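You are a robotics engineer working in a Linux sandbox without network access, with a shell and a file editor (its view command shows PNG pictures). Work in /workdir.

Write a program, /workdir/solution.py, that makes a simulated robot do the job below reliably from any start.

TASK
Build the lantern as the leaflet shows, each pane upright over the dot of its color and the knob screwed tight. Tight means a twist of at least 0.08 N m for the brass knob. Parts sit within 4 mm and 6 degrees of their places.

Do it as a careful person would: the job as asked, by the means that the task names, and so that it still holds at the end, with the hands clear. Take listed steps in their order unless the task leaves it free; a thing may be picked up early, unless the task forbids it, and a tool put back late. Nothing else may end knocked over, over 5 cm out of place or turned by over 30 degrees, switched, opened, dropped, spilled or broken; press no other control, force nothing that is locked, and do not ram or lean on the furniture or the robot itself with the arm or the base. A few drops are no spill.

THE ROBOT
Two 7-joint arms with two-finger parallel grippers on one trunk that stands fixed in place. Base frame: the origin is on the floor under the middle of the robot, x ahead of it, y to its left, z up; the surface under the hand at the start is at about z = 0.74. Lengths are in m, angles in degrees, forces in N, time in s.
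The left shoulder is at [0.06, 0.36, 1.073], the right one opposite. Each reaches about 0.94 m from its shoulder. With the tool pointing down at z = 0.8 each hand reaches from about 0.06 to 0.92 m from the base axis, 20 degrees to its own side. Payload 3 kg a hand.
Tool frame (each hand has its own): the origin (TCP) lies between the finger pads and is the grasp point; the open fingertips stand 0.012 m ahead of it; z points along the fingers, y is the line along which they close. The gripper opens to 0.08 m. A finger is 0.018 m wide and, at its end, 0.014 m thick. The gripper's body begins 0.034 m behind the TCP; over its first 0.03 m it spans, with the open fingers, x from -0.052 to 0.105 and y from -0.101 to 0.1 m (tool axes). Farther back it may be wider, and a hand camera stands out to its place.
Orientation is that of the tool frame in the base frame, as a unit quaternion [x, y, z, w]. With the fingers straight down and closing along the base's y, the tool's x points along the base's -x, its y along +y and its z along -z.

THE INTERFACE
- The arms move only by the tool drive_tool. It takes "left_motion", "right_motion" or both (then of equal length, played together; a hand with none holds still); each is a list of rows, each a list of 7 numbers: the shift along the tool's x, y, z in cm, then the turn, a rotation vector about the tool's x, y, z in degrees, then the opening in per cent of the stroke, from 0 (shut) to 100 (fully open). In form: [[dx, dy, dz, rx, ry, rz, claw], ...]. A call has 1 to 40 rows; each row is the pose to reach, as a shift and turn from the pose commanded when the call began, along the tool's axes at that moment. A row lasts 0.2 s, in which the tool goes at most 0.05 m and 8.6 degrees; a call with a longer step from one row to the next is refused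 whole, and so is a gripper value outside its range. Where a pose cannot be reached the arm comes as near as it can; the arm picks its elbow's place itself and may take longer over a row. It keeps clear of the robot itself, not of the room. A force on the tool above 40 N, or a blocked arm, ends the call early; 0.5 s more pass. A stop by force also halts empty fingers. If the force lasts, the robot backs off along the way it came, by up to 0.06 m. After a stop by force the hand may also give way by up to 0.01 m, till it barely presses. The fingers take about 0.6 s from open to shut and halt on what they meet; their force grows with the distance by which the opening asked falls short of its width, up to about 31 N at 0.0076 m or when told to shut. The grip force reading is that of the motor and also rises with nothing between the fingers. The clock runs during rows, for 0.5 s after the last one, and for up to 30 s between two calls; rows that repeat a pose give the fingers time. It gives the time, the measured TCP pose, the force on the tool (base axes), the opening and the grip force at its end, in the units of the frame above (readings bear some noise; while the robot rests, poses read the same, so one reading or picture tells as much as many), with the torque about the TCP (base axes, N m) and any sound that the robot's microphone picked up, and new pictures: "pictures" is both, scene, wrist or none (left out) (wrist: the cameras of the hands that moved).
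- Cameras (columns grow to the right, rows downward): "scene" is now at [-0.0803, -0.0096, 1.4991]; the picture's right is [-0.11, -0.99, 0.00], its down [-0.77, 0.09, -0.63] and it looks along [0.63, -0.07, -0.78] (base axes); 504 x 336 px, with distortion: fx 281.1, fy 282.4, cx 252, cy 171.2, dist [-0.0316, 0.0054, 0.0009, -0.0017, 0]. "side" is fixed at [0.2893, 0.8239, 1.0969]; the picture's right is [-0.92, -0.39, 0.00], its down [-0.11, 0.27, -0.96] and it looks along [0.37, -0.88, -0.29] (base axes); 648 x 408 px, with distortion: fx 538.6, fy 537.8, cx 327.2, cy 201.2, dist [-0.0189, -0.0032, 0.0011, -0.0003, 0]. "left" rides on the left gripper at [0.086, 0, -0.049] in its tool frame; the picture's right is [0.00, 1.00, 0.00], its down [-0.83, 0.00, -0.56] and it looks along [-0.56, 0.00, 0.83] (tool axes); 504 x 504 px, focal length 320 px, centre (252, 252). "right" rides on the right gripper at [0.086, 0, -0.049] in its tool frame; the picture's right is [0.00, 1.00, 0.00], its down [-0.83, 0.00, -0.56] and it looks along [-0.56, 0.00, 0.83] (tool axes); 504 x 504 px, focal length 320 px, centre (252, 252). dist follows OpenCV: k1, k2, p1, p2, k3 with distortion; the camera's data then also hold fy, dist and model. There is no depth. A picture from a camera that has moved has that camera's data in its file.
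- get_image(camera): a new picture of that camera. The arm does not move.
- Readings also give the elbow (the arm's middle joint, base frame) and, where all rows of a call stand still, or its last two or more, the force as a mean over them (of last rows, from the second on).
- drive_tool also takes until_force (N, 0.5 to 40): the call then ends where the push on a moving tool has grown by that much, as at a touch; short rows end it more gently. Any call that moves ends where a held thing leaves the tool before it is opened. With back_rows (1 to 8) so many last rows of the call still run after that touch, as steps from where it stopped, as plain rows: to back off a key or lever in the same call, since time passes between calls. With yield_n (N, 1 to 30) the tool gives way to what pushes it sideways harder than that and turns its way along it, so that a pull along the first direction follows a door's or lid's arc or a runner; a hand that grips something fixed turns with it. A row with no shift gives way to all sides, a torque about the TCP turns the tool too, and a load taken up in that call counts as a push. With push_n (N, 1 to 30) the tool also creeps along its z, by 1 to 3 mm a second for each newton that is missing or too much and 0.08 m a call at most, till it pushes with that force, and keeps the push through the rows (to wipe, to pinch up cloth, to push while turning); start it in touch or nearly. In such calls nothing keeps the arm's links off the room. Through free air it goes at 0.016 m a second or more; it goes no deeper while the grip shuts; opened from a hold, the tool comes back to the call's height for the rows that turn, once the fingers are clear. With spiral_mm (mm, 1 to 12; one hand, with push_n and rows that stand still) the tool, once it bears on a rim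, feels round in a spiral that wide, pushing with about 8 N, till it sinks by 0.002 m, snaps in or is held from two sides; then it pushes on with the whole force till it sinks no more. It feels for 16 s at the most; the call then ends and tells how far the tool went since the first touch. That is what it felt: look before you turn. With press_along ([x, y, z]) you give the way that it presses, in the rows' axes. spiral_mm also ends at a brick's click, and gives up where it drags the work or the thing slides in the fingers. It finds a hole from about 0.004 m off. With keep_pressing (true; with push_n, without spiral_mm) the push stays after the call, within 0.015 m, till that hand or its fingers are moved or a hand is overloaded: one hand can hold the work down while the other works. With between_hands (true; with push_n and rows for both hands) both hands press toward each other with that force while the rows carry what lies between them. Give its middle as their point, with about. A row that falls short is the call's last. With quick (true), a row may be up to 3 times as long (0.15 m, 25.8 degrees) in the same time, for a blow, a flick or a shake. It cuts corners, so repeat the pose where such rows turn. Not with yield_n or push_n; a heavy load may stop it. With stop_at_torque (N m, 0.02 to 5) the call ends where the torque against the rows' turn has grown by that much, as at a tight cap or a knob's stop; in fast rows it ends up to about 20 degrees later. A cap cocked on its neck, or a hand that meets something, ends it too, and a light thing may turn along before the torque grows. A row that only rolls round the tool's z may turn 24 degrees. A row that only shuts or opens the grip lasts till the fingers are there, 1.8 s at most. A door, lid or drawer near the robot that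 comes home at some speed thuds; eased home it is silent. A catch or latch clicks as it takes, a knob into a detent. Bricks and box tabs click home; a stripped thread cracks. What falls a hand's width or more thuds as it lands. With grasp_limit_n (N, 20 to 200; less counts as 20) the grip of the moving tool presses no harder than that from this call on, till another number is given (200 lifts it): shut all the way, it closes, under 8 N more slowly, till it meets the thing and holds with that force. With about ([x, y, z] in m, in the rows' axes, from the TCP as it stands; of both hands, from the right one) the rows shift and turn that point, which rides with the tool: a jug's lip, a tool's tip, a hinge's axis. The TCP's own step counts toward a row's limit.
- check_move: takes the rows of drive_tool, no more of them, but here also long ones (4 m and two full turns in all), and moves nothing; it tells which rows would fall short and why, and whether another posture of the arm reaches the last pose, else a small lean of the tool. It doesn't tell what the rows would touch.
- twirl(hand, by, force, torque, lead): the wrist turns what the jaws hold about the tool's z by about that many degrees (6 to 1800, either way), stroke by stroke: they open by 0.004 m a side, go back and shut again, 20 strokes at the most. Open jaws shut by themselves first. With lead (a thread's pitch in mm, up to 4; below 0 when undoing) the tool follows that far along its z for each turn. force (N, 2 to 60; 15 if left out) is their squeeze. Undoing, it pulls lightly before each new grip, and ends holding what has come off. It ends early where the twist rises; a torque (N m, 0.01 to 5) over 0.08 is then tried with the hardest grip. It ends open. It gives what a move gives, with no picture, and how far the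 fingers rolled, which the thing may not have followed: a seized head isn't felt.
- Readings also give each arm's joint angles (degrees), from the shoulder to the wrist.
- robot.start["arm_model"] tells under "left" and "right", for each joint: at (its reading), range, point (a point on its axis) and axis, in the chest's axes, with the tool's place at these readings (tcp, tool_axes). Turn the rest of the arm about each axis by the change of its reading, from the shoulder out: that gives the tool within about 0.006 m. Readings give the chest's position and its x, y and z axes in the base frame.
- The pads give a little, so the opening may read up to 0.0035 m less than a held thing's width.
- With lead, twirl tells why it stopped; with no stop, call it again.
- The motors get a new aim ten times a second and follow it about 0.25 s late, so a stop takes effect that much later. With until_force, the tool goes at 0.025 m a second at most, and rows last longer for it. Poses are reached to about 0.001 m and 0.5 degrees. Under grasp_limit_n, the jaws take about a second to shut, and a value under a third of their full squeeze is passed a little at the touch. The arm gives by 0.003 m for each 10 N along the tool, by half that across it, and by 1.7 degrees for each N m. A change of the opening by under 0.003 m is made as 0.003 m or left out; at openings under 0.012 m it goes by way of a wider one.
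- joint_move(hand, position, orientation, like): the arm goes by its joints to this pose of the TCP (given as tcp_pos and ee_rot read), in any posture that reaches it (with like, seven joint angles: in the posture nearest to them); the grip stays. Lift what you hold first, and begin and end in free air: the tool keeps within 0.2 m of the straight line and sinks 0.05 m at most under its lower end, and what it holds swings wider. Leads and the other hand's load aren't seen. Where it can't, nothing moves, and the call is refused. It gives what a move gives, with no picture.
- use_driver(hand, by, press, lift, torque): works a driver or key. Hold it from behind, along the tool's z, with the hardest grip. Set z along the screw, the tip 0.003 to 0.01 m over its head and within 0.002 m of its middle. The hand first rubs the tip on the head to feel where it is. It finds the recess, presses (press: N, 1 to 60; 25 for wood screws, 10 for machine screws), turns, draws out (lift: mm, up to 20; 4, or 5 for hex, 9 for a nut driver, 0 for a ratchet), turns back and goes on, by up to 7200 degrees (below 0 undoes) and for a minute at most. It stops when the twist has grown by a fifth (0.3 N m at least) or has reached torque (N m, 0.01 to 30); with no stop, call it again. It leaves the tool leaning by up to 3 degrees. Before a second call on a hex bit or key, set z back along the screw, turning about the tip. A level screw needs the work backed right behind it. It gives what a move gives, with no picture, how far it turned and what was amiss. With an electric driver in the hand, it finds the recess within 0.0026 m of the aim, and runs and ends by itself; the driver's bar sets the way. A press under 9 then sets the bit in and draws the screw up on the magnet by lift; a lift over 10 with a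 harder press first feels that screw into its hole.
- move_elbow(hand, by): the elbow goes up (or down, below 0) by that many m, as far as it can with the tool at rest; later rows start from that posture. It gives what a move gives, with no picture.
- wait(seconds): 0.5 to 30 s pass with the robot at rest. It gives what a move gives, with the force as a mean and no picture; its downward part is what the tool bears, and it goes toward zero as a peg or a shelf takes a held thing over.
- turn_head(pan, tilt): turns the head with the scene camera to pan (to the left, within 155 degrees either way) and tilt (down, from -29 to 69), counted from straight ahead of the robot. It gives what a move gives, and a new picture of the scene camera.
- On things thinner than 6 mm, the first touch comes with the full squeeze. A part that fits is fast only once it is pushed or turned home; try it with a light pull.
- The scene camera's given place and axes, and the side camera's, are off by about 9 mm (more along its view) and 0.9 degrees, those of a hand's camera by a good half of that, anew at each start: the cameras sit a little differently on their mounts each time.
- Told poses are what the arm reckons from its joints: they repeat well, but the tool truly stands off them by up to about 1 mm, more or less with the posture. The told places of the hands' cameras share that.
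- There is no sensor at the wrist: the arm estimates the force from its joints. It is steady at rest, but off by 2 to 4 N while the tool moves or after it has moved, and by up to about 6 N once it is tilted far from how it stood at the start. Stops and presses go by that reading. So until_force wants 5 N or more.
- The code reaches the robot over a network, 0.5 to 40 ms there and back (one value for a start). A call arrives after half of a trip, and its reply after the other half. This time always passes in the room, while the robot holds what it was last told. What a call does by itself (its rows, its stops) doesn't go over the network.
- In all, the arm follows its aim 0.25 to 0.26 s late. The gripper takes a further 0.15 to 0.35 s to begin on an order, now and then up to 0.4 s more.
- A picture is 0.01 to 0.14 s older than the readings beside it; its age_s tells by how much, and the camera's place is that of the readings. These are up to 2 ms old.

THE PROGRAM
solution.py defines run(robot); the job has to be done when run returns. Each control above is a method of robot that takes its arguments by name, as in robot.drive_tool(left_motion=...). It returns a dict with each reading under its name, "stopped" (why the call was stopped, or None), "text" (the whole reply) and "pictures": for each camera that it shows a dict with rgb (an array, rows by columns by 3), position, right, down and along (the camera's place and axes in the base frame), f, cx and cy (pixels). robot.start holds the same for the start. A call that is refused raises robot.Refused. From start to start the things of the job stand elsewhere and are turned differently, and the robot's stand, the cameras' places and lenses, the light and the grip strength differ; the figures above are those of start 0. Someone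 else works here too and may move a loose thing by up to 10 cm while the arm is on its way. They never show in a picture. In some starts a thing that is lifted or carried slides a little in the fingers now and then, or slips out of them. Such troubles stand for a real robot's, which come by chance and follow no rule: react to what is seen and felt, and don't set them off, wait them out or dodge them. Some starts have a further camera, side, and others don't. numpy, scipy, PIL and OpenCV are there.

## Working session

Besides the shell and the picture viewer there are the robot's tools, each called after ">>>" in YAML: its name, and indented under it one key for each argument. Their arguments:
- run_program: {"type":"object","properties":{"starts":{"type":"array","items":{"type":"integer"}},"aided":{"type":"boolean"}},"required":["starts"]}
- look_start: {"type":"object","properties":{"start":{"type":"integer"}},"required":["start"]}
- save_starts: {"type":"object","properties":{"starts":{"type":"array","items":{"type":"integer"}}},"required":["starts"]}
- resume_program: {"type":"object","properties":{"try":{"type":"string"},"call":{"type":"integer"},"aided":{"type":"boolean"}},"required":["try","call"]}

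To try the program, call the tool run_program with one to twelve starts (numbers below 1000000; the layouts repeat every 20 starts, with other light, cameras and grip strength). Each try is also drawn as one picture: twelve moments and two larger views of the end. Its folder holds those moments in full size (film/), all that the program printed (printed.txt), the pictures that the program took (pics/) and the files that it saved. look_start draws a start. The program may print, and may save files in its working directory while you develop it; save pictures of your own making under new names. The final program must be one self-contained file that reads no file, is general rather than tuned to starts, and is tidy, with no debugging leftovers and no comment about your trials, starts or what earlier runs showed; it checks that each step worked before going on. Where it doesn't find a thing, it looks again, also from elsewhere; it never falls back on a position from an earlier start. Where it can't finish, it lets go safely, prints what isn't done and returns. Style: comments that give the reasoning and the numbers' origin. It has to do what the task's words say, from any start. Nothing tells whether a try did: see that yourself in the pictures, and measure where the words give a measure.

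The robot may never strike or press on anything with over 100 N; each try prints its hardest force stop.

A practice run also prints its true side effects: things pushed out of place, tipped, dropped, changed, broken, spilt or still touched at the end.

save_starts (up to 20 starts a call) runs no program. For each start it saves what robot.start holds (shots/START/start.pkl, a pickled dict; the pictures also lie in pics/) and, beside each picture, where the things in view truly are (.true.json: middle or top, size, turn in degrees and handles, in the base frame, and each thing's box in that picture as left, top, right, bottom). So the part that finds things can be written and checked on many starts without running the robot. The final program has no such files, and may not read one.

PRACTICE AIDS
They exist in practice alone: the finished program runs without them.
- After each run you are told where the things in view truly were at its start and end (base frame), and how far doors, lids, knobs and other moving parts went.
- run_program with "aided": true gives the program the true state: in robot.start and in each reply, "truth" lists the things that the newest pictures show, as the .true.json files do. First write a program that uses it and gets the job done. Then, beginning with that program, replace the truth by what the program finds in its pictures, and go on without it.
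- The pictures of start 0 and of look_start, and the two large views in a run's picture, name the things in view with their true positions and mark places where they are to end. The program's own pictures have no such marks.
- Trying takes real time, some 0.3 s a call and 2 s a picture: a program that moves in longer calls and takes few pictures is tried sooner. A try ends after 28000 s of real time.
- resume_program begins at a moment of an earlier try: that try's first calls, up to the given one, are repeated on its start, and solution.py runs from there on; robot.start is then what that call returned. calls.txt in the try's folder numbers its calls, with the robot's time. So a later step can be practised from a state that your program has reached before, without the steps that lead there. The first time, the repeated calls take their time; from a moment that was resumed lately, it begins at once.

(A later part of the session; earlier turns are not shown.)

```bash
cd /workdir; sed -n 1,470p dev/s4_job.py
```

```text
# ----------------------------------------------------------------------------------------------
# The parts and the table they lie on
# ----------------------------------------------------------------------------------------------

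# Heights of the parts' undersides over the table in the finished lantern (mm). The knob is set
# on its stud at the first height, and screwed down to the second.
CUP_Z, LIGHT_Z, POST_Z, FRAME_Z, ROOF_Z, KNOB_Z, TIGHT_KNOB_Z = 18.0, 22.0, 6.5, 123.0, 133.0, 191.2, 186.0
QUARTERS, HALVES, ALL_ROUND = range(0, 360, 90), (0, 180), range(0, 360, 15)
IN_BLOCK = [0.5 * MM, 0.5 * MM, 0, DEG, DEG, 2 * DEG]       # the play of a post or pane in its block
FOUND = 0.25        # the least quality at which a thing counts as seen
MOST_LEAN = 62.0    # beyond this angle the wrist would meet the table before the fingers do
BENCH = np.mgrid[0.06:0.17:0.008, -0.6:0.6:0.008, TABLE:TABLE:1j].reshape(3, -1).T   # the top of the robot's own stand


class Trouble(Exception):
    """A step that cannot be finished."""


class Part(Thing):
    """A thing to set in; all sizes in mm. The fingers close on `width`, at a height of `grip` and
    `aside` of its middle. It may be turned by any of `turns`, and it can first touch `entry` over
    its seat. A hand that leans by one of `pitches` reaches farther.
    If it has fallen over, it can also be gripped from any side at one of its `cores` (x, z), and be
    set down with one of the directions in `rests` pointing up."""

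    def __init__(self, name, shape, colours, width, grip, turns, entry, cores,
                 aside=0.0, pitches=(0,), rests=(UP,), pose=None):
        super().__init__(name, shape, colours, pose)
        self.width, self.opening, self.entry = width * MM, (width + 16) * MM, entry * MM
        self.turns, self.rests, self.is_round = turns, rests, turns is ALL_ROUND
        self.cores = [np.array([x, side, z]) * MM for x, z in cores for side in {aside, -aside}]
        self.grips = [upright(yaw=yaw) @ hand_pose(0, side * MM, grip * MM, pitch=pitch)
                      for pitch in pitches for yaw in turns for side in {aside, -aside}]
        self.fallen = False     # it has left the fingers unguided, so it may lie in any attitude
        self.seat = None        # its pose in the base's axes, once it is in

    def odd_grips(self):
        """All ways to grip it as it lies, each raised till the fingertips clear the table."""
        grips, points = [], self.shape.points
        for core, yaw, pitch in itertools.product(self.cores, self.turns, range(-180, 180, 15)):
            pose = self.pose @ upright(yaw=yaw) @ hand_pose(*core, pitch=pitch)
            if lean_of(pose) < MOST_LEAN:
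                lift = max(0.0, TABLE + 2.5 * MM - underside(pose))
                grip = inverse(self.pose) @ raised(pose, lift)
                if lift < 9 * MM and clearance(grip, self.opening, points) > 2 * MM:
                    grips.append(grip)
        return grips

    def attitude(self, grip):
        """The pose on z = 0, as near to one of its rests as a hand with this grip can bring it without
        meeting the table; and by how many degrees that falls short."""
        back = -grip[:3, 2]
        rest = max(self.rests, key=lambda rest: rest @ back)
        for lean in (60, 50, 40, 25):
            short = max(0.0, np.arccos(np.clip(rest @ back, -1, 1)) - lean * DEG)
            up = Rotation.from_rotvec(unit(np.cross(rest, back)) * short).apply(rest)
            pose = nudge(0, 0, 0, *Rotation.align_vectors([UP], [up])[0].as_rotvec())
            pose = raised(pose, -apply(pose, self.shape.corners)[:, 2].min())
            if underside(pose @ grip) > 2 * MM:
                break
        return pose, short / DEG


def best_order(scores):
    """For each row the column that it gets, when no column is used twice."""
    orders = itertools.permutations(range(len(scores)))
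    return max(orders, key=lambda order: sum(row[k] for row, k in zip(scores, order)))


class Workplace:
    """Knows where all things are, and moves the hands about over them to keep that up to date."""

    def __init__(self, robot):
        self.robot = robot
        self.arms = self.left, self.right = Arm(robot, "left"), Arm(robot, "right")
        self.base = Thing("base", base_shape(), ["dark wood"])
        self.leaflet = Thing("leaflet", leaflet_shape(), ["paper"])
        # Each grip is so high that the fingertips, 12 mm under it, stay clear of what the part goes into.
        self.cup = Part("cup", cup_shape(), ["brass"], width=46, grip=21, turns=ALL_ROUND,
                        entry=BASE_TOP - CUP_Z, cores=[(0, 3), (0, 17)])
        self.light = Part("tea light", light_shape(), ["white"], width=38, grip=32, turns=ALL_ROUND,
                          entry=CUP_Z + 20 - LIGHT_Z, cores=[(0, 10), (0, 18)])
        self.frame = Part("top frame", frame_shape(), ["dark wood"], width=31, grip=16, turns=QUARTERS,
                          entry=POST_Z + POST_TOP - FRAME_Z, cores=[(0, 16)], aside=48.5)
        self.roof = Part("roof", roof_shape(), ["copper"], width=30, grip=51, turns=QUARTERS,
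                         entry=8, cores=[(0, 51), (-13, 49)])
        self.knob = Part("knob", knob_shape(), ["brass"], width=26, grip=22, turns=ALL_ROUND,
                         entry=5, cores=[(0, 20)])
        # Posts and panes stand in a row in their blocks, 5 mm over the table. A post is the same at both ends.
        self.posts = [Part("post", post_shape(), ["light wood"], width=18, grip=113, turns=QUARTERS,
                           entry=BASE_TOP - POST_Z, cores=[(0, z) for z in (12, 37, 62, 88, 113)],
                           pitches=(0, 12, 24, -12), rests=(UP, -UP), pose=upright(x * MM, 0, TABLE + 5 * MM))
                      for x in (-75, -25, 25, 75)]
        self.panes = [Part("pane", pane_shape(), PANE_COLOURS, width=3, grip=92, turns=HALVES,
                           entry=POST_Z + POST_TOP - BASE_TOP, cores=itertools.product((-31, 0, 31), (10, 49, 88)),
                           pitches=(0, -12), pose=upright(0, y * MM, TABLE + 5 * MM))
                      for y in (-60, -20, 20, 60)]
        # A group is what moves as one body when it is pushed about; its first thing is on the table.
        self.lantern = [self.base]
        self.post_group = [Thing("post block", block_shape(100, 30, 20), ["light wood"]), *self.posts]
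        self.pane_group = [Thing("pane block", block_shape(55, 80, 18), ["light wood"]), *self.panes]
        self.groups = [self.lantern, self.post_group, self.pane_group,
                       [self.frame], [self.roof], [self.cup], [self.light], [self.knob]]
        self.scene = []         # the things whose places are known
        self.table = None       # its near edge, looked for only when it is needed
        self.dots = {}          # for each colour, the side of the base that bears its dot
        self.active = None      # the arm that is out over the table

    def others(self, part):
        return [thing for thing in self.scene if thing is not part]

    def group_of(self, thing):
        """The thing's group; a part that belongs to none is a group by itself."""
        return next((group for group in self.groups if thing in group), [thing])

    # ---- Getting about

    def park(self, arm):
        self.travel(arm, arm.home)
        self.active = None

    def make_way(self, arm):
        if self.active not in (arm, None):
            self.park(self.active)

    def arm_for(self, y):
        """The arm to look with: the one that is at work, unless the place is well on the other side."""
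        if self.active and (self.active.held or y * self.active.side > -0.12):
            return self.active
        return self.left if y > 0 else self.right

    def travel(self, arm, target, again=False):
        """Up, across and down: 25 mm over all that stands on the table, and clear of the leaflet."""
        self.make_way(arm)
        self.active = arm
        standing = [thing.top for thing in self.others(arm.held) if thing is not self.leaflet]
        load = apply(arm.hold, arm.held.shape.corners) if arm.held else np.zeros((1, 3))
        hang = max(pose[2, 3] - min(underside(pose), apply(pose, load)[:, 2].min())
                   for pose in arm.along(arm.crossing(target, 0), 5))
        floor = max(standing + [TABLE + (5 + POST_TOP) * MM]) + hang + 25 * MM
        board = points_of([self.leaflet])
        for z in np.arange(floor, 1.1, 0.01) if floor < 1.1 else [floor]:
            corners = arm.crossing(target, z)
            across = arm.along(corners[:-1], 12)[11:]
            if self.leaflet not in self.scene or all(clearance(pose, 0.08, board) > 15 * MM for pose in across):
                break
        for pose in corners:
            if not arm.is_at(pose, 1) and arm.move(pose):
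                raise Trouble(f"the {arm.name} arm was stopped on its way")
            if pose is not target and pose is not corners[0] and not again and not arm.is_at(pose, 20):
                if not arm.unwind():
                    raise Trouble(f"the {arm.name} arm is caught in a joint's limit")
                return self.travel(arm, target, again=True)

    def look_with(self, arm, pose):
        """A picture with the tool there, or as near to there as is safe."""
        pose = arm.within_reach(pose)
        while self.scene and pose[2, 3] < 1.1 and clearance(pose, 0.08, points_of(self.others(arm.held))) < 20 * MM:
            pose = arm.within_reach(raised(pose, 15 * MM))
        self.travel(arm, pose)
        return arm.look()

    def look_from(self, arm, x, y, z):
        """A picture with the camera there, looking steeply down."""
        return self.look_with(arm, hand_pose(x, y, z, pitch=-15) @ nudge(*-CAMERA[:3, 3]))

    def look_at(self, arm, point, distance, yaw, pitch=-15):
        return self.look_with(arm, hand_pose(*point, yaw, pitch) @ nudge(*-apply(CAMERA, [0, 0, distance])))

    def look_around(self, x, y):
        """Pictures of that part of the table, from more and more sides, as long as more are wanted."""
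        for dx, dy in ((-0.2, 0), (-0.1, 0.16), (-0.1, -0.16), (0.03, 0),
                       (-0.28, -0.25), (0, -0.3), (0, 0.3), (-0.28, 0.25)):
            yield self.look_from(self.arm_for(y + dy), np.clip(x + dx, 0.26, 0.66), np.clip(y + dy, -0.6, 0.6), 1.14)

    # ---- Finding things

    def search_for(self, group, views, height=0.0):
        """Try to find the group standing on the table in these views. It is taken to have turned as
        little as its symmetry allows."""
        half = 90 if group in (self.post_group, self.pane_group) else 45
        yaws = [0] if group[0] in (self.cup, self.light, self.knob) else range(-half, half, 10)
        if locate(group, views, self.scene, yaws, height) < FOUND:
            return False
        self.scene += [thing for thing in group if thing not in self.scene]
        return True

    def find(self, group, x, y):
        """Look for the group round that place. Gives the views in which it was found, if any."""
        views = []
        for view in self.look_around(x, y):
            views = views[-3:] + [view]
            if self.search_for(group, views):
                return views
        return []

    def find_again(self, group):
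        """Somebody has moved the group, or something has knocked it over."""
        first = group[0]
        if isinstance(first, Part):
            if first.fallen or not self.find(group, *first.at[:2]):
                self.find_fallen(first)
        elif not self.find(group, *first.at[:2]):
            raise Trouble(f"the {first.name} was not found again")

    def calibrate_camera(self, arm):
        """Find the base, which stands about the table's middle, and calibrate the arm's camera on
        it. Gives the wide view and the close ones."""
        for x, y in ((0.46, 0.06), (0.36, -0.1), (0.36, 0.2), (0.56, 0.0)):
            view = self.look_from(arm, x, y * arm.side, 1.2)
            if not self.search_for(self.lantern, [view], 10 * MM):
                continue
            if self.leaflet not in self.scene:
                locate_leaflet(self.leaflet, [view], self.scene, self.base.at[0])
                self.scene.append(self.leaflet)
            top = self.base.at + BASE_TOP * MM * UP
            close = [self.look_at(arm, top + [0, aside, 0], 0.26, yaw * arm.side, pitch)
                     for aside, yaw, pitch in ((0.07, 0, -15), (-0.07, 0, -15), (0, 50, 0), (0, -80, 0))]
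            if calibrate(self.base, close, []) < 3 * MM:
                return view, close
        raise Trouble(f"the {arm.name} camera does not find the base")

    def survey(self):
        """Look the table over, find all things, and read the colours of dots and panes."""
        views = []
        for arm in self.arms:
            arm.move(at_height(arm.pose, 1.12))
            views.append(self.look_from(arm, 0.38, 0.31 * arm.side, 1.2))
            self.park(arm)
        for arm in reversed(self.arms):
            view, close = self.calibrate_camera(arm)
            views.append(view)
        locate_leaflet(self.leaflet, views, self.scene, self.base.at[0])
        for group in self.groups[1:]:
            if not self.search_for(group, views):
                views += self.find(group, 0.6, 0.25) or self.find(group, 0.6, -0.25)
            if group[0] not in self.scene:
                raise Trouble(f"the {group[0].name} was not found")
        dots = apply(self.base.pose, np.c_[SIDES * DOT, np.full(4, BASE_TOP)] * MM)
        scores = [sum(view.likeness([colour], view.project(dots)) for view in close) for colour in PANE_COLOURS]
        self.dots = dict(zip(PANE_COLOURS, best_order(scores)))
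        scores = [[colour_share([pane], views, self.scene, [colour]) for colour in PANE_COLOURS] for pane in self.panes]
        for pane, k in zip(self.panes, best_order(scores)):
            pane.colours, pane.name = [PANE_COLOURS[k]], PANE_COLOURS[k] + " pane"

    def track(self, group, views):
        """Bring a group's pose up to date from close views. Says whether it is still there. Where it
        is, over half of its edges show, though glare may leave little of its colour."""
        first, turns = group[0], group[0] not in (self.cup, self.light, self.knob)
        best, pose = 0.0, first.pose
        start = upright(*first.at[:2], TABLE, yaw_of(first.pose))
        for far in (1, 4):      # first near its old place; a match farther off has to be clearly better
            move_together(group, start @ inverse(first.pose))
            slide, turn = (6 * MM * far, 1.5 * MM * far ** 0.5), (2 * DEG * turns * far, DEG * far ** 0.5)
            search(group, views, self.scene, grid(x=slide, y=slide, rz=turn), 1.5, first.level)
            quality = fit(group, views, self.scene, [3 * MM, 3 * MM, 1 * MM, 0, 0, 3 * DEG * turns], about=first.level)
            quality *= 0.4 + 0.6 * colour_share(group, views, self.scene)
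            if quality > (0.2 if far == 1 else max(0.35, best + 0.15)):
                best, pose = quality, first.pose
            if best > 0.5:
                break
        move_together(group, pose @ inverse(first.pose))
        return best > 0

    def turn_post(self, post, views):
        """Turn the post's model till its grooves lie where the views show them. Says whether they did not."""
        stood, scores = post.pose, []
        for yaw in QUARTERS:
            post.pose = stood @ upright(yaw=yaw)
            scores.append(agreement(post, views, self.scene))
        post.pose = stood @ upright(yaw=QUARTERS[np.argmax(scores)])
        return np.argmax(scores) > 0

    def table_edge(self):
        """The x of the table's near edge."""
        if self.table is None:
            arm, table = self.arm_for(0), Thing("table", table_shape())
            views = [self.look_from(arm, 0.25, y * arm.side, 1.14) for y in (0.15, 0)]
            if locate_table(table, views, self.base.at[0] - 0.05) < FOUND:
                raise Trouble("the table's edge was not found")
            self.table = table
        return self.table.at[0]

    def examine(self, part, guesses=()):
        """Measure from three sides how a fallen part lies, and whether it has pushed its neighbours.
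        Says whether it is near where it was believed to be."""
        middle = part.middle[:3, 3]
        arm = self.arm_for(middle[1])
        views = [self.look_at(arm, middle, 0.24, arm.middle_yaw(part.pose) + turn) for turn in (-110, 0, 110)]
        for group in self.groups:
            if group and part not in group and np.linalg.norm(points_of(group) - middle, axis=1).min() < 0.08:
                self.track(group, views)
        if locate_fallen(part, views, self.scene, self.table, middle, 0.05, [part.pose, *guesses]) < 0.35:
            return False
        if part in (*self.posts, self.frame) and tilt_of(part.pose) > 90:
            part.pose = part.middle @ nudge(ry=np.pi) @ nudge(*-part.shape.middle)
        if part in self.posts:
            self.turn_post(part, views)
        if part.is_round:
            part.pose = part.pose @ nudge(rz=np.arctan2(part.pose[2, 1], part.pose[2, 0]))      # with its y axis level
        return True

    def find_fallen(self, part, guesses=()):
        """Look for a part that has fallen from where it was last known to be."""
        around, views = part.middle[:3, 3], []
        self.group_of(part).remove(part)
        part.fallen = True
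        self.table_edge()
        for view in self.look_around(*around[:2]):
            views.append(view)
            if len(views) in (4, 8):
                quality = locate_fallen(part, views, self.scene, self.table, around, 0.06 * len(views), guesses)
                if quality > 0.1 and self.examine(part, guesses):
                    return
        raise Trouble(f"the {part.name} fell and was not found again")


# ----------------------------------------------------------------------------------------------
# The job
# ----------------------------------------------------------------------------------------------

class Job(Workplace):
    """Takes each part, sets it in and checks it, and puts right whatever goes wrong on the way."""

    def __init__(self, robot):
        super().__init__(robot)
        self.setbacks = []      # (arm, tool pose) where something did not work

    # ---- Planning

    def room(self, arm, pose, opening, points, carried):
        """How good it is to have the tool at this pose: mainly the room (m, up to 15 mm) that is left to
        these points and to the arm's limits. The arm must reach there at the height `carried` too, and
        keep 15 degrees off its last joint's end. The hand's model is some 2 mm too large."""
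        reach, lean = min(arm.spare_reach(pose), arm.spare_reach(at_height(pose, carried))), lean_of(pose)
        roll = abs(arm.roll(pose)) + 0.5 * max(0.0, lean - 25)
        least = min(reach, arm.spare_side(pose), (149 - roll) * MM, 15 * MM)
        if least < 0 or lean > MOST_LEAN:
            return -np.inf
        least = min(least, clearance(pose, opening, points))
        # Each setback at much the same pose costs 6 mm, so three of them rule it out.
        alike = np.repeat([15 * MM, 20 * DEG], 3)
        least -= 6 * MM * sum(by is arm and (np.abs(between(pose, where)) < alike).all() for by, where in self.setbacks)
        # Where the room is the same, an upright hand near its shoulder with a straight wrist is best.
        return least - 0.25 * MM * lean + 0.02 * min(reach, 0.1) - 0.01 * MM * roll if least > -2 * MM else -np.inf

    def carrying_height(self, part):
        highest = max(thing.top for thing in self.others(part) if thing is not self.leaflet)
        return highest + 25 * MM + part.grips[0][2, 3]

    def seat_chooser(self, part, seats):
        """A function that gives, for an arm and a grip, the room at the best of these seats, and that seat."""
        points = points_of([thing for thing in self.others(part) if thing in self.posts or thing not in self.lantern])
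        carried = self.carrying_height(part)

        def choose(arm, grip):
            return best_of((self.room(arm, self.base.pose @ seat @ grip, part.opening, points, carried), seat)
                           for seat in seats)
        return choose

    def open_spot(self, part, arm):
        """The place near the part, and in easy reach, that has the most table round it."""
        spots = np.mgrid[self.table_edge() + 0.09:0.68:0.02, -0.44:0.45:0.02].reshape(2, -1).T
        free = KDTree(points_of(self.others(part))[:, :2]).query(spots)[0].clip(max=0.13)
        stretch = np.abs(np.linalg.norm(spots - arm.shoulder[:2], axis=1) - 0.47).clip(0.05)
        return spots[np.argmax(free - stretch - 0.1 * np.linalg.norm(spots - part.at[:2], axis=1))]

    def rest_chooser(self, part):
        """Likewise for setting the part down on the table; the nearer to its rest, the better."""
        points, carried = points_of(self.others(part)), self.carrying_height(part)
        spots = {arm: [upright(*self.open_spot(part, arm), TABLE, yaw) for yaw in range(0, 360, 30)] for arm in self.arms}

        def room(arm, pose):
            return self.room(arm, pose, part.opening, points, carried)

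        def topples(grip):
            """A post falls over when it leans by 6 degrees."""
            return part in self.posts and part.attitude(grip)[1] > 5

        @functools.cache
        def laid_out(arm):
            """The places to lay it down just as it is, and the room that each leaves for a better grip."""
            lying = nudge(*-part.middle[:2, 3], -part.corners[:, 2].min()) @ part.pose
            better = [grip for grip in part.odd_grips() if not topples(grip)]
            return [(spot @ lying, max((room(arm, spot @ lying @ grip) for grip in better), default=0.0))
                    for spot in spots[arm]]

        def choose(arm, grip):
            attitude, short = part.attitude(grip)
            if topples(grip):
                return best_of((min(room(arm, place @ grip), later) - 0.6 * MM * 90, place) for place, later in laid_out(arm))
            return best_of((room(arm, spot @ attitude @ grip) - 0.6 * MM * short, spot @ attitude) for spot in spots[arm])
        return choose

    def plan(self, part, grips, choose, combine=min):
        """The arm, the grip and the chosen goal that leave the most room both where the part is taken
        and where it is put. Gives that room first; at either end it is 17 mm at best."""
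        points, carried = points_of(self.others(part)), self.carrying_height(part)
        # The fingers must stay off the table, and shut on nothing but the part.
        grips = [grip for grip in grips if underside(part.pose @ grip) > TABLE + 1 * MM
                 and clearance(part.pose @ grip, part.width, points) > -2 * MM]
        offers = [(self.room(arm, part.pose @ grip, part.opening, points, carried), arm, grip)
                  for arm, grip in itertools.product(self.arms, grips)]
        best = (-np.inf, None, None, None)
        for taking, arm, grip in sorted(offers, key=lambda offer: -offer[0]):
            if taking == -np.inf or combine([taking, 17 * MM]) <= best[0]:
                break
            putting, goal = choose(arm, grip)
            best = best_of([best, (combine([taking, putting]), arm, grip, goal)])
        return best

    def can_reach(self, arm, *poses):
        """The joints' limits are well understood for an upright hand; for a leaning one, ask the robot."""
        for pose in (pose for pose in poses if lean_of(pose) > 19):
            self.make_way(arm)
            while not arm.can_pass(arm.crossing(pose, 0.97)):
                if arm.held or arm.is_at(arm.home) or not arm.unwind():
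                    self.setbacks += [(arm, pose)] * 3
                    return False
        return True

    # ---- Taking a part

    def still_there(self, part, view):
        group = self.group_of(part)
        if part.fallen:
            return fit([part], [view], self.scene, ASKEW / 4, about=part.middle) > 0.3
        if not self.track(group, [view]):
            return False
        if len(group) > 1:
            # A jolt may have left it leaning in its block.
            quality, stood = fit([part], [view], self.scene, IN_BLOCK), part.pose
            search([part], [view], self.scene, TILTS * [0, 0, 0, 1, part in self.posts, 0], 1.5)
            if fit([part], [view], self.scene, IN_BLOCK) < quality + 0.2:
                part.pose = stood
        return True

    def approach(self, arm, part, grip, opening):
        """Come along the tool's axis to 6 mm short of the part, looking twice on the way. Says whether
        all is as it was planned for."""
        arm.set_fingers(opening)
        clear = (12 + 6) * MM - apply(inverse(grip), part.shape.corners)[:, 2].min()
        self.travel(arm, part.pose @ grip @ nudge(z=-max(0.09, clear + 0.04)))
        for back in (clear + 0.02, clear):
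            view = arm.look()
            if not self.still_there(part, view):
                self.find_again(self.group_of(part))
                return False
            if part in self.posts and tilt_of(part.pose) < 45 and self.turn_post(part, [view]):
                return False
            arm.move(part.pose @ grip @ nudge(z=-back))
        if not arm.is_at(part.pose @ grip @ nudge(z=-clear)):
            self.setbacks.append((arm, part.pose @ grip))
            return False
        return True

    def grasp(self, arm, part):
        """Shut the fingers. Says whether they have the part."""
        arm.set_fingers(0)
        if abs(arm.width - part.width) > 2 * MM:
            return False
        # The pads give by up to 1.3 mm on these parts.
        arm.held, arm.hold, arm.least_width = part, inverse(arm.pose) @ part.pose, part.width - 2.2 * MM
        self.group_of(part).remove(part)
        return True

    def release(self, arm, opening):
        arm.held = None
```

```bash
cd /workdir; sed -n 470,930p dev/s4_job.py
```

```text
        arm.held = None
        arm.set_fingers(opening)
        arm.move(arm.pose @ nudge(z=-0.06))

    def take(self, arm, part, grip):
        """Says whether the part is now in the hand."""
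        if not self.approach(arm, part, grip, part.opening):
            return False
        if not arm.feel(part.pose @ grip, 4 * MM) and self.grasp(arm, part):
            return True
        self.setbacks.append((arm, part.pose @ grip))
        self.release(arm, part.opening)
        if part.fallen:
            self.review(part)
        return False

    def review(self, part):
        """Look how a part lies that was touched, or let go of unguided."""
        self.table_edge()
        part.fallen = True
        if not self.examine(part):
            self.find_fallen(part)

    # ---- Putting a fallen part right

    def touch_down(self, arm):
        """Lower the held part onto the open table, as near to upright as the grip allows."""
        part = arm.held
        choose = self.rest_chooser(part)
        for _ in range(4):
            room, place = choose(arm, inverse(arm.hold))
            if room > -np.inf and self.can_reach(arm, place @ inverse(arm.hold)):
                break
        else:
            # No better attitude is in reach: it goes down just as it is held.
            place = nudge(*self.open_spot(part, arm) - part.at[:2], TABLE - part.corners[:, 2].min()) @ part.pose
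        self.travel(arm, raised(place, 0.03) @ inverse(arm.hold))
        self.check_hold(arm, arm.look())
        arm.move(raised(place, 8 * MM) @ inverse(arm.hold))
        arm.feel(raised(arm.pose, -0.03), 1 * MM)

    def leave_lying(self, arm, part):
        self.release(arm, part.opening)
        self.review(part)

    def regrip(self, arm, pane, seats):
        """Let a pane that touches the table stand between loosened fingers, and grip it anew. The table
        gives it a known height and tilt, which the hand's camera, seeing it edge on, cannot measure.
        Gives the seat to go to, or None."""
        arm.held, choose = None, self.seat_chooser(pane, seats)
        pane.pose = upright(*pane.at[:2], TABLE, yaw_of(pane.pose))
        same_way_round = [grip for grip in pane.grips if (pane.pose @ grip)[:3, 1] @ arm.pose[:3, 1] > 0]
        _, seat, grip = best_of((*choose(arm, grip), grip) for grip in same_way_round)
        arm.set_fingers(12 * MM)
        arm.move(pane.pose @ grip)
        if not self.grasp(arm, pane):
            return self.leave_lying(arm, pane)
        search([pane], [arm.look()], self.scene, grid(x=(15 * MM, 0.5 * MM)), 1.3)
        arm.hold = inverse(arm.pose) @ pane.pose
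        return seat

    def prop_of(self, pane):
        """The pane in the block that this fallen one leans against, if any."""
        skin = KDTree(points_of([pane]))
        return next((other for other in self.pane_group[1:]
                     if other is not pane and skin.query(points_of([other]))[0].min() < 6 * MM), None)

    def unprop(self, pane, prop, seats):
        """No finger fits between a pane and the top of its prop. But pinched together and lifted a
        little, the two swing flat against each other. Between loosened fingers the prop then drops
        back into its slot, while the pane stands on the block, 13 mm higher, where it can be gripped
        alone. Gives the seat to go to, or None."""
        aside, across, foot = apply(inverse(prop.pose), pane.at)
        points, choose = points_of(set(self.scene) - {pane, prop}), self.seat_chooser(pane, seats)
        opening = 36 * MM       # takes in a pane that leans by 35 degrees, and clears the next one in the row
        room, arm, grip = best_of((min(self.room(arm, prop.pose @ grip, opening, points, 1.0), choose(arm, grip)[0]), arm, grip)
                                  for arm, grip in itertools.product(self.arms, prop.grips))
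        if room == -np.inf:
            raise Trouble(f"no hand can get at the {pane.name}")
        both = nudge(y=np.sign(across) * 1.5 * MM) @ grip
        if not self.approach(arm, prop, both, opening):
            return None
        if not arm.feel(prop.pose @ both, 4 * MM):
            pinch = 90 * MM     # over the prop's foot
            arm.set_fingers(0)
            arm.move(raised(arm.pose, np.hypot(across, pinch - foot) - pinch + (13 + 2) * MM))
            arm.set_fingers(10 * MM)
            pane.pose = prop.pose @ nudge(aside, np.sign(across) * 3 * MM, 13 * MM)
            arm.move(prop.pose @ nudge(y=np.sign(across) * 3 * MM, z=20 * MM) @ grip)       # tips 2 mm over the prop
            if self.grasp(arm, pane):
                self.touch_down(arm)
                return self.regrip(arm, pane, seats)
        self.setbacks.append((arm, prop.pose @ grip))
        self.release(arm, opening)
        return self.review(pane)

    def hook_plan(self, pane, foot, seats):
        """How to hook a pane that lies flat with its top over the table's edge. `foot` is a level pose
        at its lower edge, with x pointing away from its top. Gives the arm, the opening, the tool's
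        pose and its yaw, or None."""
        points, choose = np.vstack([points_of(self.others(pane)), BENCH]), self.seat_chooser(pane, seats)
        arms = sorted(self.arms, key=lambda arm: arm is not self.active)
        for lean, arm, yaw in itertools.product(np.array([32, 26, 20]) * DEG, arms, (90, -90)):
            # The edge comes to lie 6 mm behind the TCP: deeper, it would wedge behind the pad. There
            # are 2 mm between it and the lower pad, and between the pane's face and the upper fingertip.
            opening = (12 + 6) * MM / np.tan(lean) + 3 * MM / np.sin(lean) + 4 * MM
            pose = foot @ nudge(-PANE_TOP * MM) @ nudge(ry=-lean) @ hand_pose(opening / 2 - 2 * MM, 0, -6 * MM, yaw)
            standing = foot @ hand_pose(z=0.092, yaw=yaw)
            if (all(self.room(arm, tool, opening, points, 1.0) > -np.inf for tool in (pose, standing))
                    and any(choose(arm, grip)[0] > -np.inf for grip in pane.grips) and self.can_reach(arm, pose)):
                return arm, opening, pose, yaw
        return None

    def hook(self, pane, seats):
        """A flat pane is wider than the gripper opens. But where it overhangs the table, leaning fingers
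        can pinch its edge, and it swings into line with them as they rise. It is then stood on the
        table for a proper grip. Gives the seat to go to, or None."""
        foot = upright(*pane.at[:2], TABLE + 1.5 * MM, np.arctan2(-pane.pose[1, 2], -pane.pose[0, 2]) / DEG)
        overhang = self.table_edge() - apply(foot, [-PANE_TOP * MM, 0, 0])[0]
        ready = pane.top < TABLE + 7 * MM and abs(yaw_of(foot)) < 12 and 22 * MM < overhang < 38 * MM
        plan = ready and self.hook_plan(pane, foot, seats)
        if not plan:
            return self.drag(pane, seats)
        arm, opening, pose, yaw = plan
        arm.set_fingers(opening)
        self.travel(arm, pose @ nudge(z=-0.035))
        if not arm.is_at(pose @ nudge(z=-0.035)):
            self.setbacks += [(arm, pose)] * 3
            return None
        if self.still_there(pane, arm.look()) and not arm.feel(pose):
            arm.set_fingers(0)
            arm.move(foot @ nudge(ry=-lean_of(pose) * DEG) @ hand_pose(z=0.092, yaw=yaw))
            if abs(arm.width - pane.width) < 2 * MM:
                pane.pose = foot @ upright(z=-1.5 * MM, yaw=yaw)
                arm.move(pane.pose @ hand_pose(z=0.092 + 0.018))
                arm.feel(raised(arm.pose, -0.03), 1 * MM)
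                return self.regrip(arm, pane, seats)
        self.setbacks.append((arm, pose))
        self.release(arm, opening)
        return self.review(pane)

    def drag(self, part, seats):
        """One stroke of sliding a part that cannot be gripped where it lies: a pane toward the table's
        edge, anything else toward open table. The pads hold on it far better than the table does."""
        others, edge, middle, corners = self.others(part), self.table_edge(), part.middle[:3, 3], part.corners
        routes = Routes(part, others, edge)
        if part in self.panes:
            turn = np.arctan2(part.pose[1, 2], -part.pose[0, 2]) / DEG
            # With its middle 20 mm from the edge, it overhangs by 29 mm and is still far from tipping.
            goals = [upright(edge + 20 * MM, y, TABLE, turn) for y in np.arange(-0.44, 0.45, 0.04)]
            for goal in sorted(goals, key=lambda goal: routes.cost[routes.cell(goal)]):
                if self.hook_plan(part, nudge(*goal[:3, 3]) @ nudge(PANE_TOP / 2 * MM, 0, 1.5 * MM), seats):
                    break
            else:
                raise Trouble(f"the {part.name} lies flat, and there is no place at the table's edge to take it up")
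        else:
            goal = upright(*self.open_spot(part, self.arm_for(middle[1])), TABLE)
        # Only fingers that stand wide apart can turn it; shut ones need less room.
        wide = 46 * MM * (part in self.panes and part.top < TABLE + 7 * MM)
        spots = [apply(part.middle, part.shape.middle[2] * np.array([0.6 * x * (part in self.panes), 0, 0.7 * z]))
                 for x, z in itertools.product((-1, 0, 1), repeat=2)]
        points, offers = points_of(others), []
        for spot, opening, steps in [(middle, wide, 6)] + [(spot, 0.0, 3) for spot in spots if spot[0] > edge + 0.01]:
            change = routes.toward(goal, steps) @ inverse(part.level)
            for arm, yaw, pitch in itertools.product(self.arms, ALL_ROUND, (0, 18)):     # leaning reaches farther
                start = hand_pose(*spot + 0.15 * MM * pitch * UP, yaw, pitch) @ nudge(z=-12 * MM)
                room = min(self.room(arm, pose, opening, points, 0.95) for pose in (start, change @ start))
                # Once there are 6 mm of room, a long stroke from near the middle counts for more.
                merit = min(room, 6 * MM) + 0.1 * room + 2 * MM * steps - 0.1 * np.linalg.norm(spot - middle)
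                offers.append((merit, arm, start, opening, change))
        merit, arm, start, opening, change = best_of(offers)
        if merit == -np.inf:
            raise Trouble(f"no hand can get at the {part.name}")
        grip = inverse(part.pose) @ start
        if not self.approach(arm, part, grip, opening):
            return
        # Pressing 2 mm deep gives some 5 N, and pads that slid off would still not rub on the table.
        if arm.feel(raised(part.pose @ grip, -6 * MM), 1 * MM):
            stroke = arm.path(arm.pose, change @ arm.pose, np.linspace(-0.1, 1, 30).clip(0))
            arm.drive([raised(pose, -2 * MM) for pose in stroke], until_force=18)
            part.pose = change @ part.pose
        arm.move(raised(arm.pose, 0.05))
        self.review(part)
        if np.abs(part.corners - corners).max() < 3 * MM:
            self.setbacks += [(arm, start)] * 3

    def put_right(self, part, seats):
        """One step with a part that no hand can take straight to its seat. Where it ends up well
        gripped, this gives the seat to go to."""
        room, arm, grip, place = self.plan(part, part.odd_grips(), self.rest_chooser(part), sum)
        if room > -np.inf:
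            if not (self.can_reach(arm, part.pose @ grip, place @ grip) and self.take(arm, part, grip)):
                return None
            self.touch_down(arm)
            standing = part in self.panes and tilt_of(part.pose) < 15
            return self.regrip(arm, part, seats) if standing else self.leave_lying(arm, part)
        if part is self.roof and tilt_of(part.pose) > 100:
            raise Trouble("the roof lies upside down, and no hand can get at its chimney")
        if part not in self.panes:
            return self.drag(part, seats)
        prop = self.prop_of(part)
        return self.unprop(part, prop, seats) if prop and tilt_of(part.pose) < 38 else self.hook(part, seats)

    # ---- Setting a part in

    def check_hold(self, arm, view):
        """Measure how the part lies between the fingers; it can only slide in their plane."""
        part = arm.held
        turns = not part.is_round
        spread = [1.5 * MM, 1 * MM, 1 * MM, 0.5 * DEG, 1.5 * DEG, DEG * turns]
        centrings = grid(y=(2 * MM, 0.25 * MM), rx=(DEG, 0.5 * DEG), rz=(2 * DEG * turns, 0.5 * DEG))
        search([part], [view], self.scene, centrings, 1.0, arm.pose)
        quality, kept = fit([part], [view], self.scene, spread, (4, 3, 2, 1.5), arm.pose), part.pose
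        # A large slide is believed only where it fits the picture better than a small one.
        slides = grid(x=(8 * MM, MM), z=(10 * MM, MM), ry=(12 * DEG, DEG))
        search([part], [view], self.scene, slides, 1.3, arm.pose, caution=0.15)
        slid = fit([part], [view], self.scene, spread, about=arm.pose)
        if slid < max(0.45, quality + 0.04):
            part.pose = kept
        arm.hold = inverse(arm.pose) @ part.pose

    def goal_of(self, part, seat, view=None):
        """Where the part belongs. What rests on another part goes by that part's own place."""
        guide = {self.light: self.cup, self.roof: self.frame, self.knob: self.roof}.get(part)
        if view:
            # A camera's tilt that is 0.3 degrees off would shift the posts' tops by 0.6 mm.
            tall = len(self.lantern) > 4
            fit(self.lantern, [view], self.scene, [MM, MM, MM, 0.3 * DEG * tall, 0.3 * DEG * tall, DEG], (2, 1.5))
        if not guide:
            return self.base.pose @ seat
        if view:
            play = [0.4 * MM, 0.4 * MM, 0, 0, 0, 0.5 * DEG * (not guide.is_round)]
            fit([guide], [view], self.scene, play, (2, 1.5))
        return guide.pose @ inverse(guide.seat) @ seat

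    def line_up(self, arm, seat, aside):
        """Bring the held part to 3 mm over its way in, and give its goal. Part and lantern are measured
        in the same picture, so the errors of arm and camera cancel."""
        part = arm.held
        # How far it may be off, in its own axes: a pane has only 0.5 mm to either side.
        play = [1.5, 0.2, 2.0, 1.5, 1.5, 0.35] if part in self.panes else [0.6, 0.6, 2.0, 0.6, 0.6, 1.0]
        play = play * np.repeat([MM, DEG], 3)
        nearby = grid(x=(2 * MM, MM), y=(2 * MM, MM), rx=(NOTCH[3], NOTCH[3]), ry=(NOTCH[3], NOTCH[3]))
        self.travel(arm, raised(self.goal_of(part, seat), part.entry + 0.035) @ inverse(arm.hold))
        for gap in [15 * MM] + [3 * MM] * 6:
            view = arm.look()
            self.check_hold(arm, view)
            if not self.track(self.lantern, [view]):
                self.find_again(self.lantern)
                return None
            goal = self.goal_of(part, seat, view)
            over = nudge(*arm.pose[:3, :2] @ aside) @ goal @ nudge(z=part.entry + gap)

            def miss(tool):
                return np.linalg.norm(between(over, tool @ arm.hold) / play)

            best = min(arm.notched(over @ inverse(arm.hold), nearby), key=miss)
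            if miss(arm.pose) < max(1.2, miss(best) + 0.4):
                break
            arm.move(best)
        return goal

    def lower(self, arm, goal):
        """Feel the part into its way, then down to its seat. Gives how far short of it it is."""
        part = arm.held

        def short():
            return part.at[2] - goal[2, 3]

        inside = part.entry - 5 * MM
        arm.aim_here()
        arm.feel(raised(arm.pose, inside - short()), 1 * MM, 7 if part in self.panes else 11)
        if short() > inside + 2.5 * MM and part in (self.cup, self.light):
            # It bears on the rim of a round recess that is hardly wider than itself.
            arm.drive([arm.pose] * 3, push_n=8, spiral_mm=2)
        if short() < inside + 2.5 * MM:
            if short() > 4 * MM:
                arm.feel(raised(arm.pose, 3 * MM - short()), 4 * MM, 10)
            if short() < 5 * MM:
                arm.feel(raised(arm.pose, -8 * MM - short()), 1 * MM, 10)
        return short()

    def screw(self, arm):
        """Turn the knob till the twist has reached 0.12 N m, half as much again as is asked, and a
        further call moves it no more. The stud's pitch is 1 mm."""
        for _ in range(6):
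            reply = arm.twirl(by=1800, torque=0.12, lead=1.0)
            if reply["stopped"] and "twist" not in reply["stopped"]:
                break
            if reply["stopped"] and reply["fingers rolled"] < 15:
                return
        raise Trouble("the knob does not get tight")

    def put(self, arm, seat):
        """Set the held part in. Says whether it is seen in its place afterwards."""
        part = arm.held
        # A picture tells least along its line of sight, the tool's x: that is where to try next.
        step = 0.4 * MM if part in self.panes else 0.9 * MM
        asides = (0, 0), (0, 0), (0, 0), (1, 0), (-1, 0), (0, 1), (0, -1), (0, 0), (2, 0), (-2, 0), (1, 1), (-1, -1)
        for k, aside in enumerate(asides):
            if part in self.panes and k in (2, 7):      # it has probably slid or tilted unseen
                self.touch_down(arm)
                seat = self.regrip(arm, part, [seat])
                if seat is None:
                    return False
            goal = self.line_up(arm, seat, np.multiply(aside, [0.9 * MM, step]))
            if goal is not None:
                if self.lower(arm, goal) < 2.7 * MM:
                    break
                arm.move(raised(arm.pose, 0.02))
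        else:
            self.setbacks.append((arm, self.base.pose @ seat @ inverse(arm.hold)))
            self.touch_down(arm)
            self.leave_lying(arm, part)
            return False
        if part is self.knob:
            self.screw(arm)
            seat = at_height(seat, TIGHT_KNOB_Z * MM)
        self.release(arm, part.opening)
        self.count_in(part, seat)
        view = arm.look()
        self.track(self.lantern, [view])
        quality = fit([part], [view], self.scene, np.repeat([MM, DEG], 3), (4, 3, 2, 1.5))
        seen = quality > 0.3 and self.is_seated(part, seat)
        part.pose = self.base.pose @ seat
        if not seen:
            self.lantern.remove(part)
            if part is self.knob:
                raise Trouble("the knob is tight, but is not seen to sit straight on the roof")
            self.review(part)
        return seen

    def is_seated(self, part, seat):
        """Within 2.5 mm and 4 degrees, well inside the task's 4 mm and 6 degrees."""
        miss = between(self.base.pose @ seat @ nudge(*part.shape.middle), part.middle)
        return np.linalg.norm(miss[:3]) < 2.5 * MM and np.linalg.norm(miss[3:5 if part.is_round else 6]) < 4 * DEG

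    def count_in(self, part, seat):
        part.pose, part.seat, part.fallen = self.base.pose @ seat, seat, False
        self.lantern.append(part)

    # ---- The leaflet's steps

    def advance(self, part, seats):
        """One step toward having the part in one of these seats. Says whether it is there."""
        for seat in seats if part.fallen and part is not self.knob else []:
            if self.is_seated(part, seat):
                self.count_in(part, seat)
                return True
        room, arm, grip, seat = self.plan(part, part.grips, self.seat_chooser(part, seats))
        if room > -np.inf:
            return self.can_reach(arm, part.pose @ grip) and self.take(arm, part, grip) and self.put(arm, seat)
        seat = self.put_right(part, seats)
        return seat is not None and self.put(self.active, seat)

    def install(self, choose):
        """Set in the part that `choose` gives, in one of the seats that it gives."""
        self.setbacks = []
        for _ in range(40):     # sliding a pane right across the table takes some 20 strokes
            part, seats = choose()
            guesses = [part.pose, *(self.base.pose @ seat for seat in seats[:4])]
            try:
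                if self.advance(part, seats):
                    return
            except Slipped:
                self.let_go()
                self.find_fallen(part, guesses)
        raise Trouble(f"the {part.name} could not be set in")

    def let_go(self):
        """Empty the hand: whatever it still holds is set down on the table."""
        arm = self.active
        if arm and arm.held:
            try:
                if arm.width > 1.5 * MM:
                    arm.least_width = 1.0 * MM
                    self.touch_down(arm)
                    self.release(arm, arm.held.opening)
            except Slipped:
                pass
            arm.held = None

    def next_post(self):
        """A fallen post comes first, since it may lie in the way. Else it is the turn of the socket
        that is hardest to serve, while there are still posts to choose from."""
        seats = [upright(z=POST_Z * MM, yaw=yaw) @ nudge(-SOCKET * MM, -SOCKET * MM) for yaw in QUARTERS]
        taken = [post.seat[:2, 3] for post in self.posts if post in self.lantern]
        free = [seat for seat in seats if all(np.linalg.norm(seat[:2, 3] - place) > 0.02 for place in taken)]
        loose = [post for post in self.posts if post not in self.lantern]
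        for post in loose:
            if post.fallen:
                return post, free
        offers = [best_of((self.plan(post, post.grips, self.seat_chooser(post, [seat]))[0], post, seat)
                          for post in loose) for seat in free]
        _, post, seat = min(offers, key=lambda offer: offer[0])
        return post, [seat]

    def next_pane(self):
        """A fallen pane comes first too, unless it leans low against one that can be taken away."""
        def seats_of(pane):
            side = upright(z=BASE_TOP * MM, yaw=90 * self.dots[pane.colours[0]]) @ upright(SOCKET * MM, yaw=90)
            return [side @ upright(yaw=yaw) for yaw in HALVES]

        pane = max((pane for pane in self.panes if pane not in self.lantern), key=lambda pane: pane.fallen)
        prop = self.prop_of(pane)
        if prop and self.plan(prop, prop.grips, self.seat_chooser(prop, seats_of(prop)))[0] > -np.inf:
            pane = prop
        return pane, seats_of(pane)

    def read_grooves(self):
        """A post's grooves must face its neighbours, so see how each is turned in its block."""
        block = self.post_group[0]
        for _ in range(3):
            arm = self.left if block.at[1] > 0 else self.right
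            views = [self.look_at(arm, [*block.at[:2], TABLE + 0.11], 0.2, yaw, -10) for yaw in (-30, 30)]
            if self.track(self.post_group, views):
                break
            self.find_again(self.post_group)
        for post in self.posts:
            fit([post], views, self.scene, IN_BLOCK)
            self.turn_post(post, views)

    def build(self):
        def centred(z, turns):
            return [upright(z=z * MM, yaw=yaw) for yaw in turns]

        self.survey()
        self.install(lambda: (self.cup, centred(CUP_Z, ALL_ROUND)))
        self.install(lambda: (self.light, centred(LIGHT_Z, ALL_ROUND)))
        self.read_grooves()
        for _ in self.posts:
            self.install(self.next_post)
        for _ in self.panes:
            self.install(self.next_pane)
        self.install(lambda: (self.frame, centred(FRAME_Z, QUARTERS)))
        self.install(lambda: (self.roof, centred(ROOF_Z, QUARTERS)))
        self.install(lambda: (self.knob, centred(KNOB_Z, ALL_ROUND)))

    def leave(self):
        self.let_go()
        if self.active:
            self.park(self.active)


def run(robot):
    job = Job(robot)
    for step in (job.build, job.leave):
        try:
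            step()
        except Exception as trouble:        # whatever it is, the hands are still to be emptied and cleared
            print(f"Stopped: {trouble}.")
    parts = job.cup, job.light, *job.posts, *job.panes, job.frame, job.roof, job.knob
    missing = [part.name for part in parts if part not in job.lantern]
    print("Not set in: " + ", ".join(missing) + "." if missing else "The lantern is built, and its knob is tight.")
```

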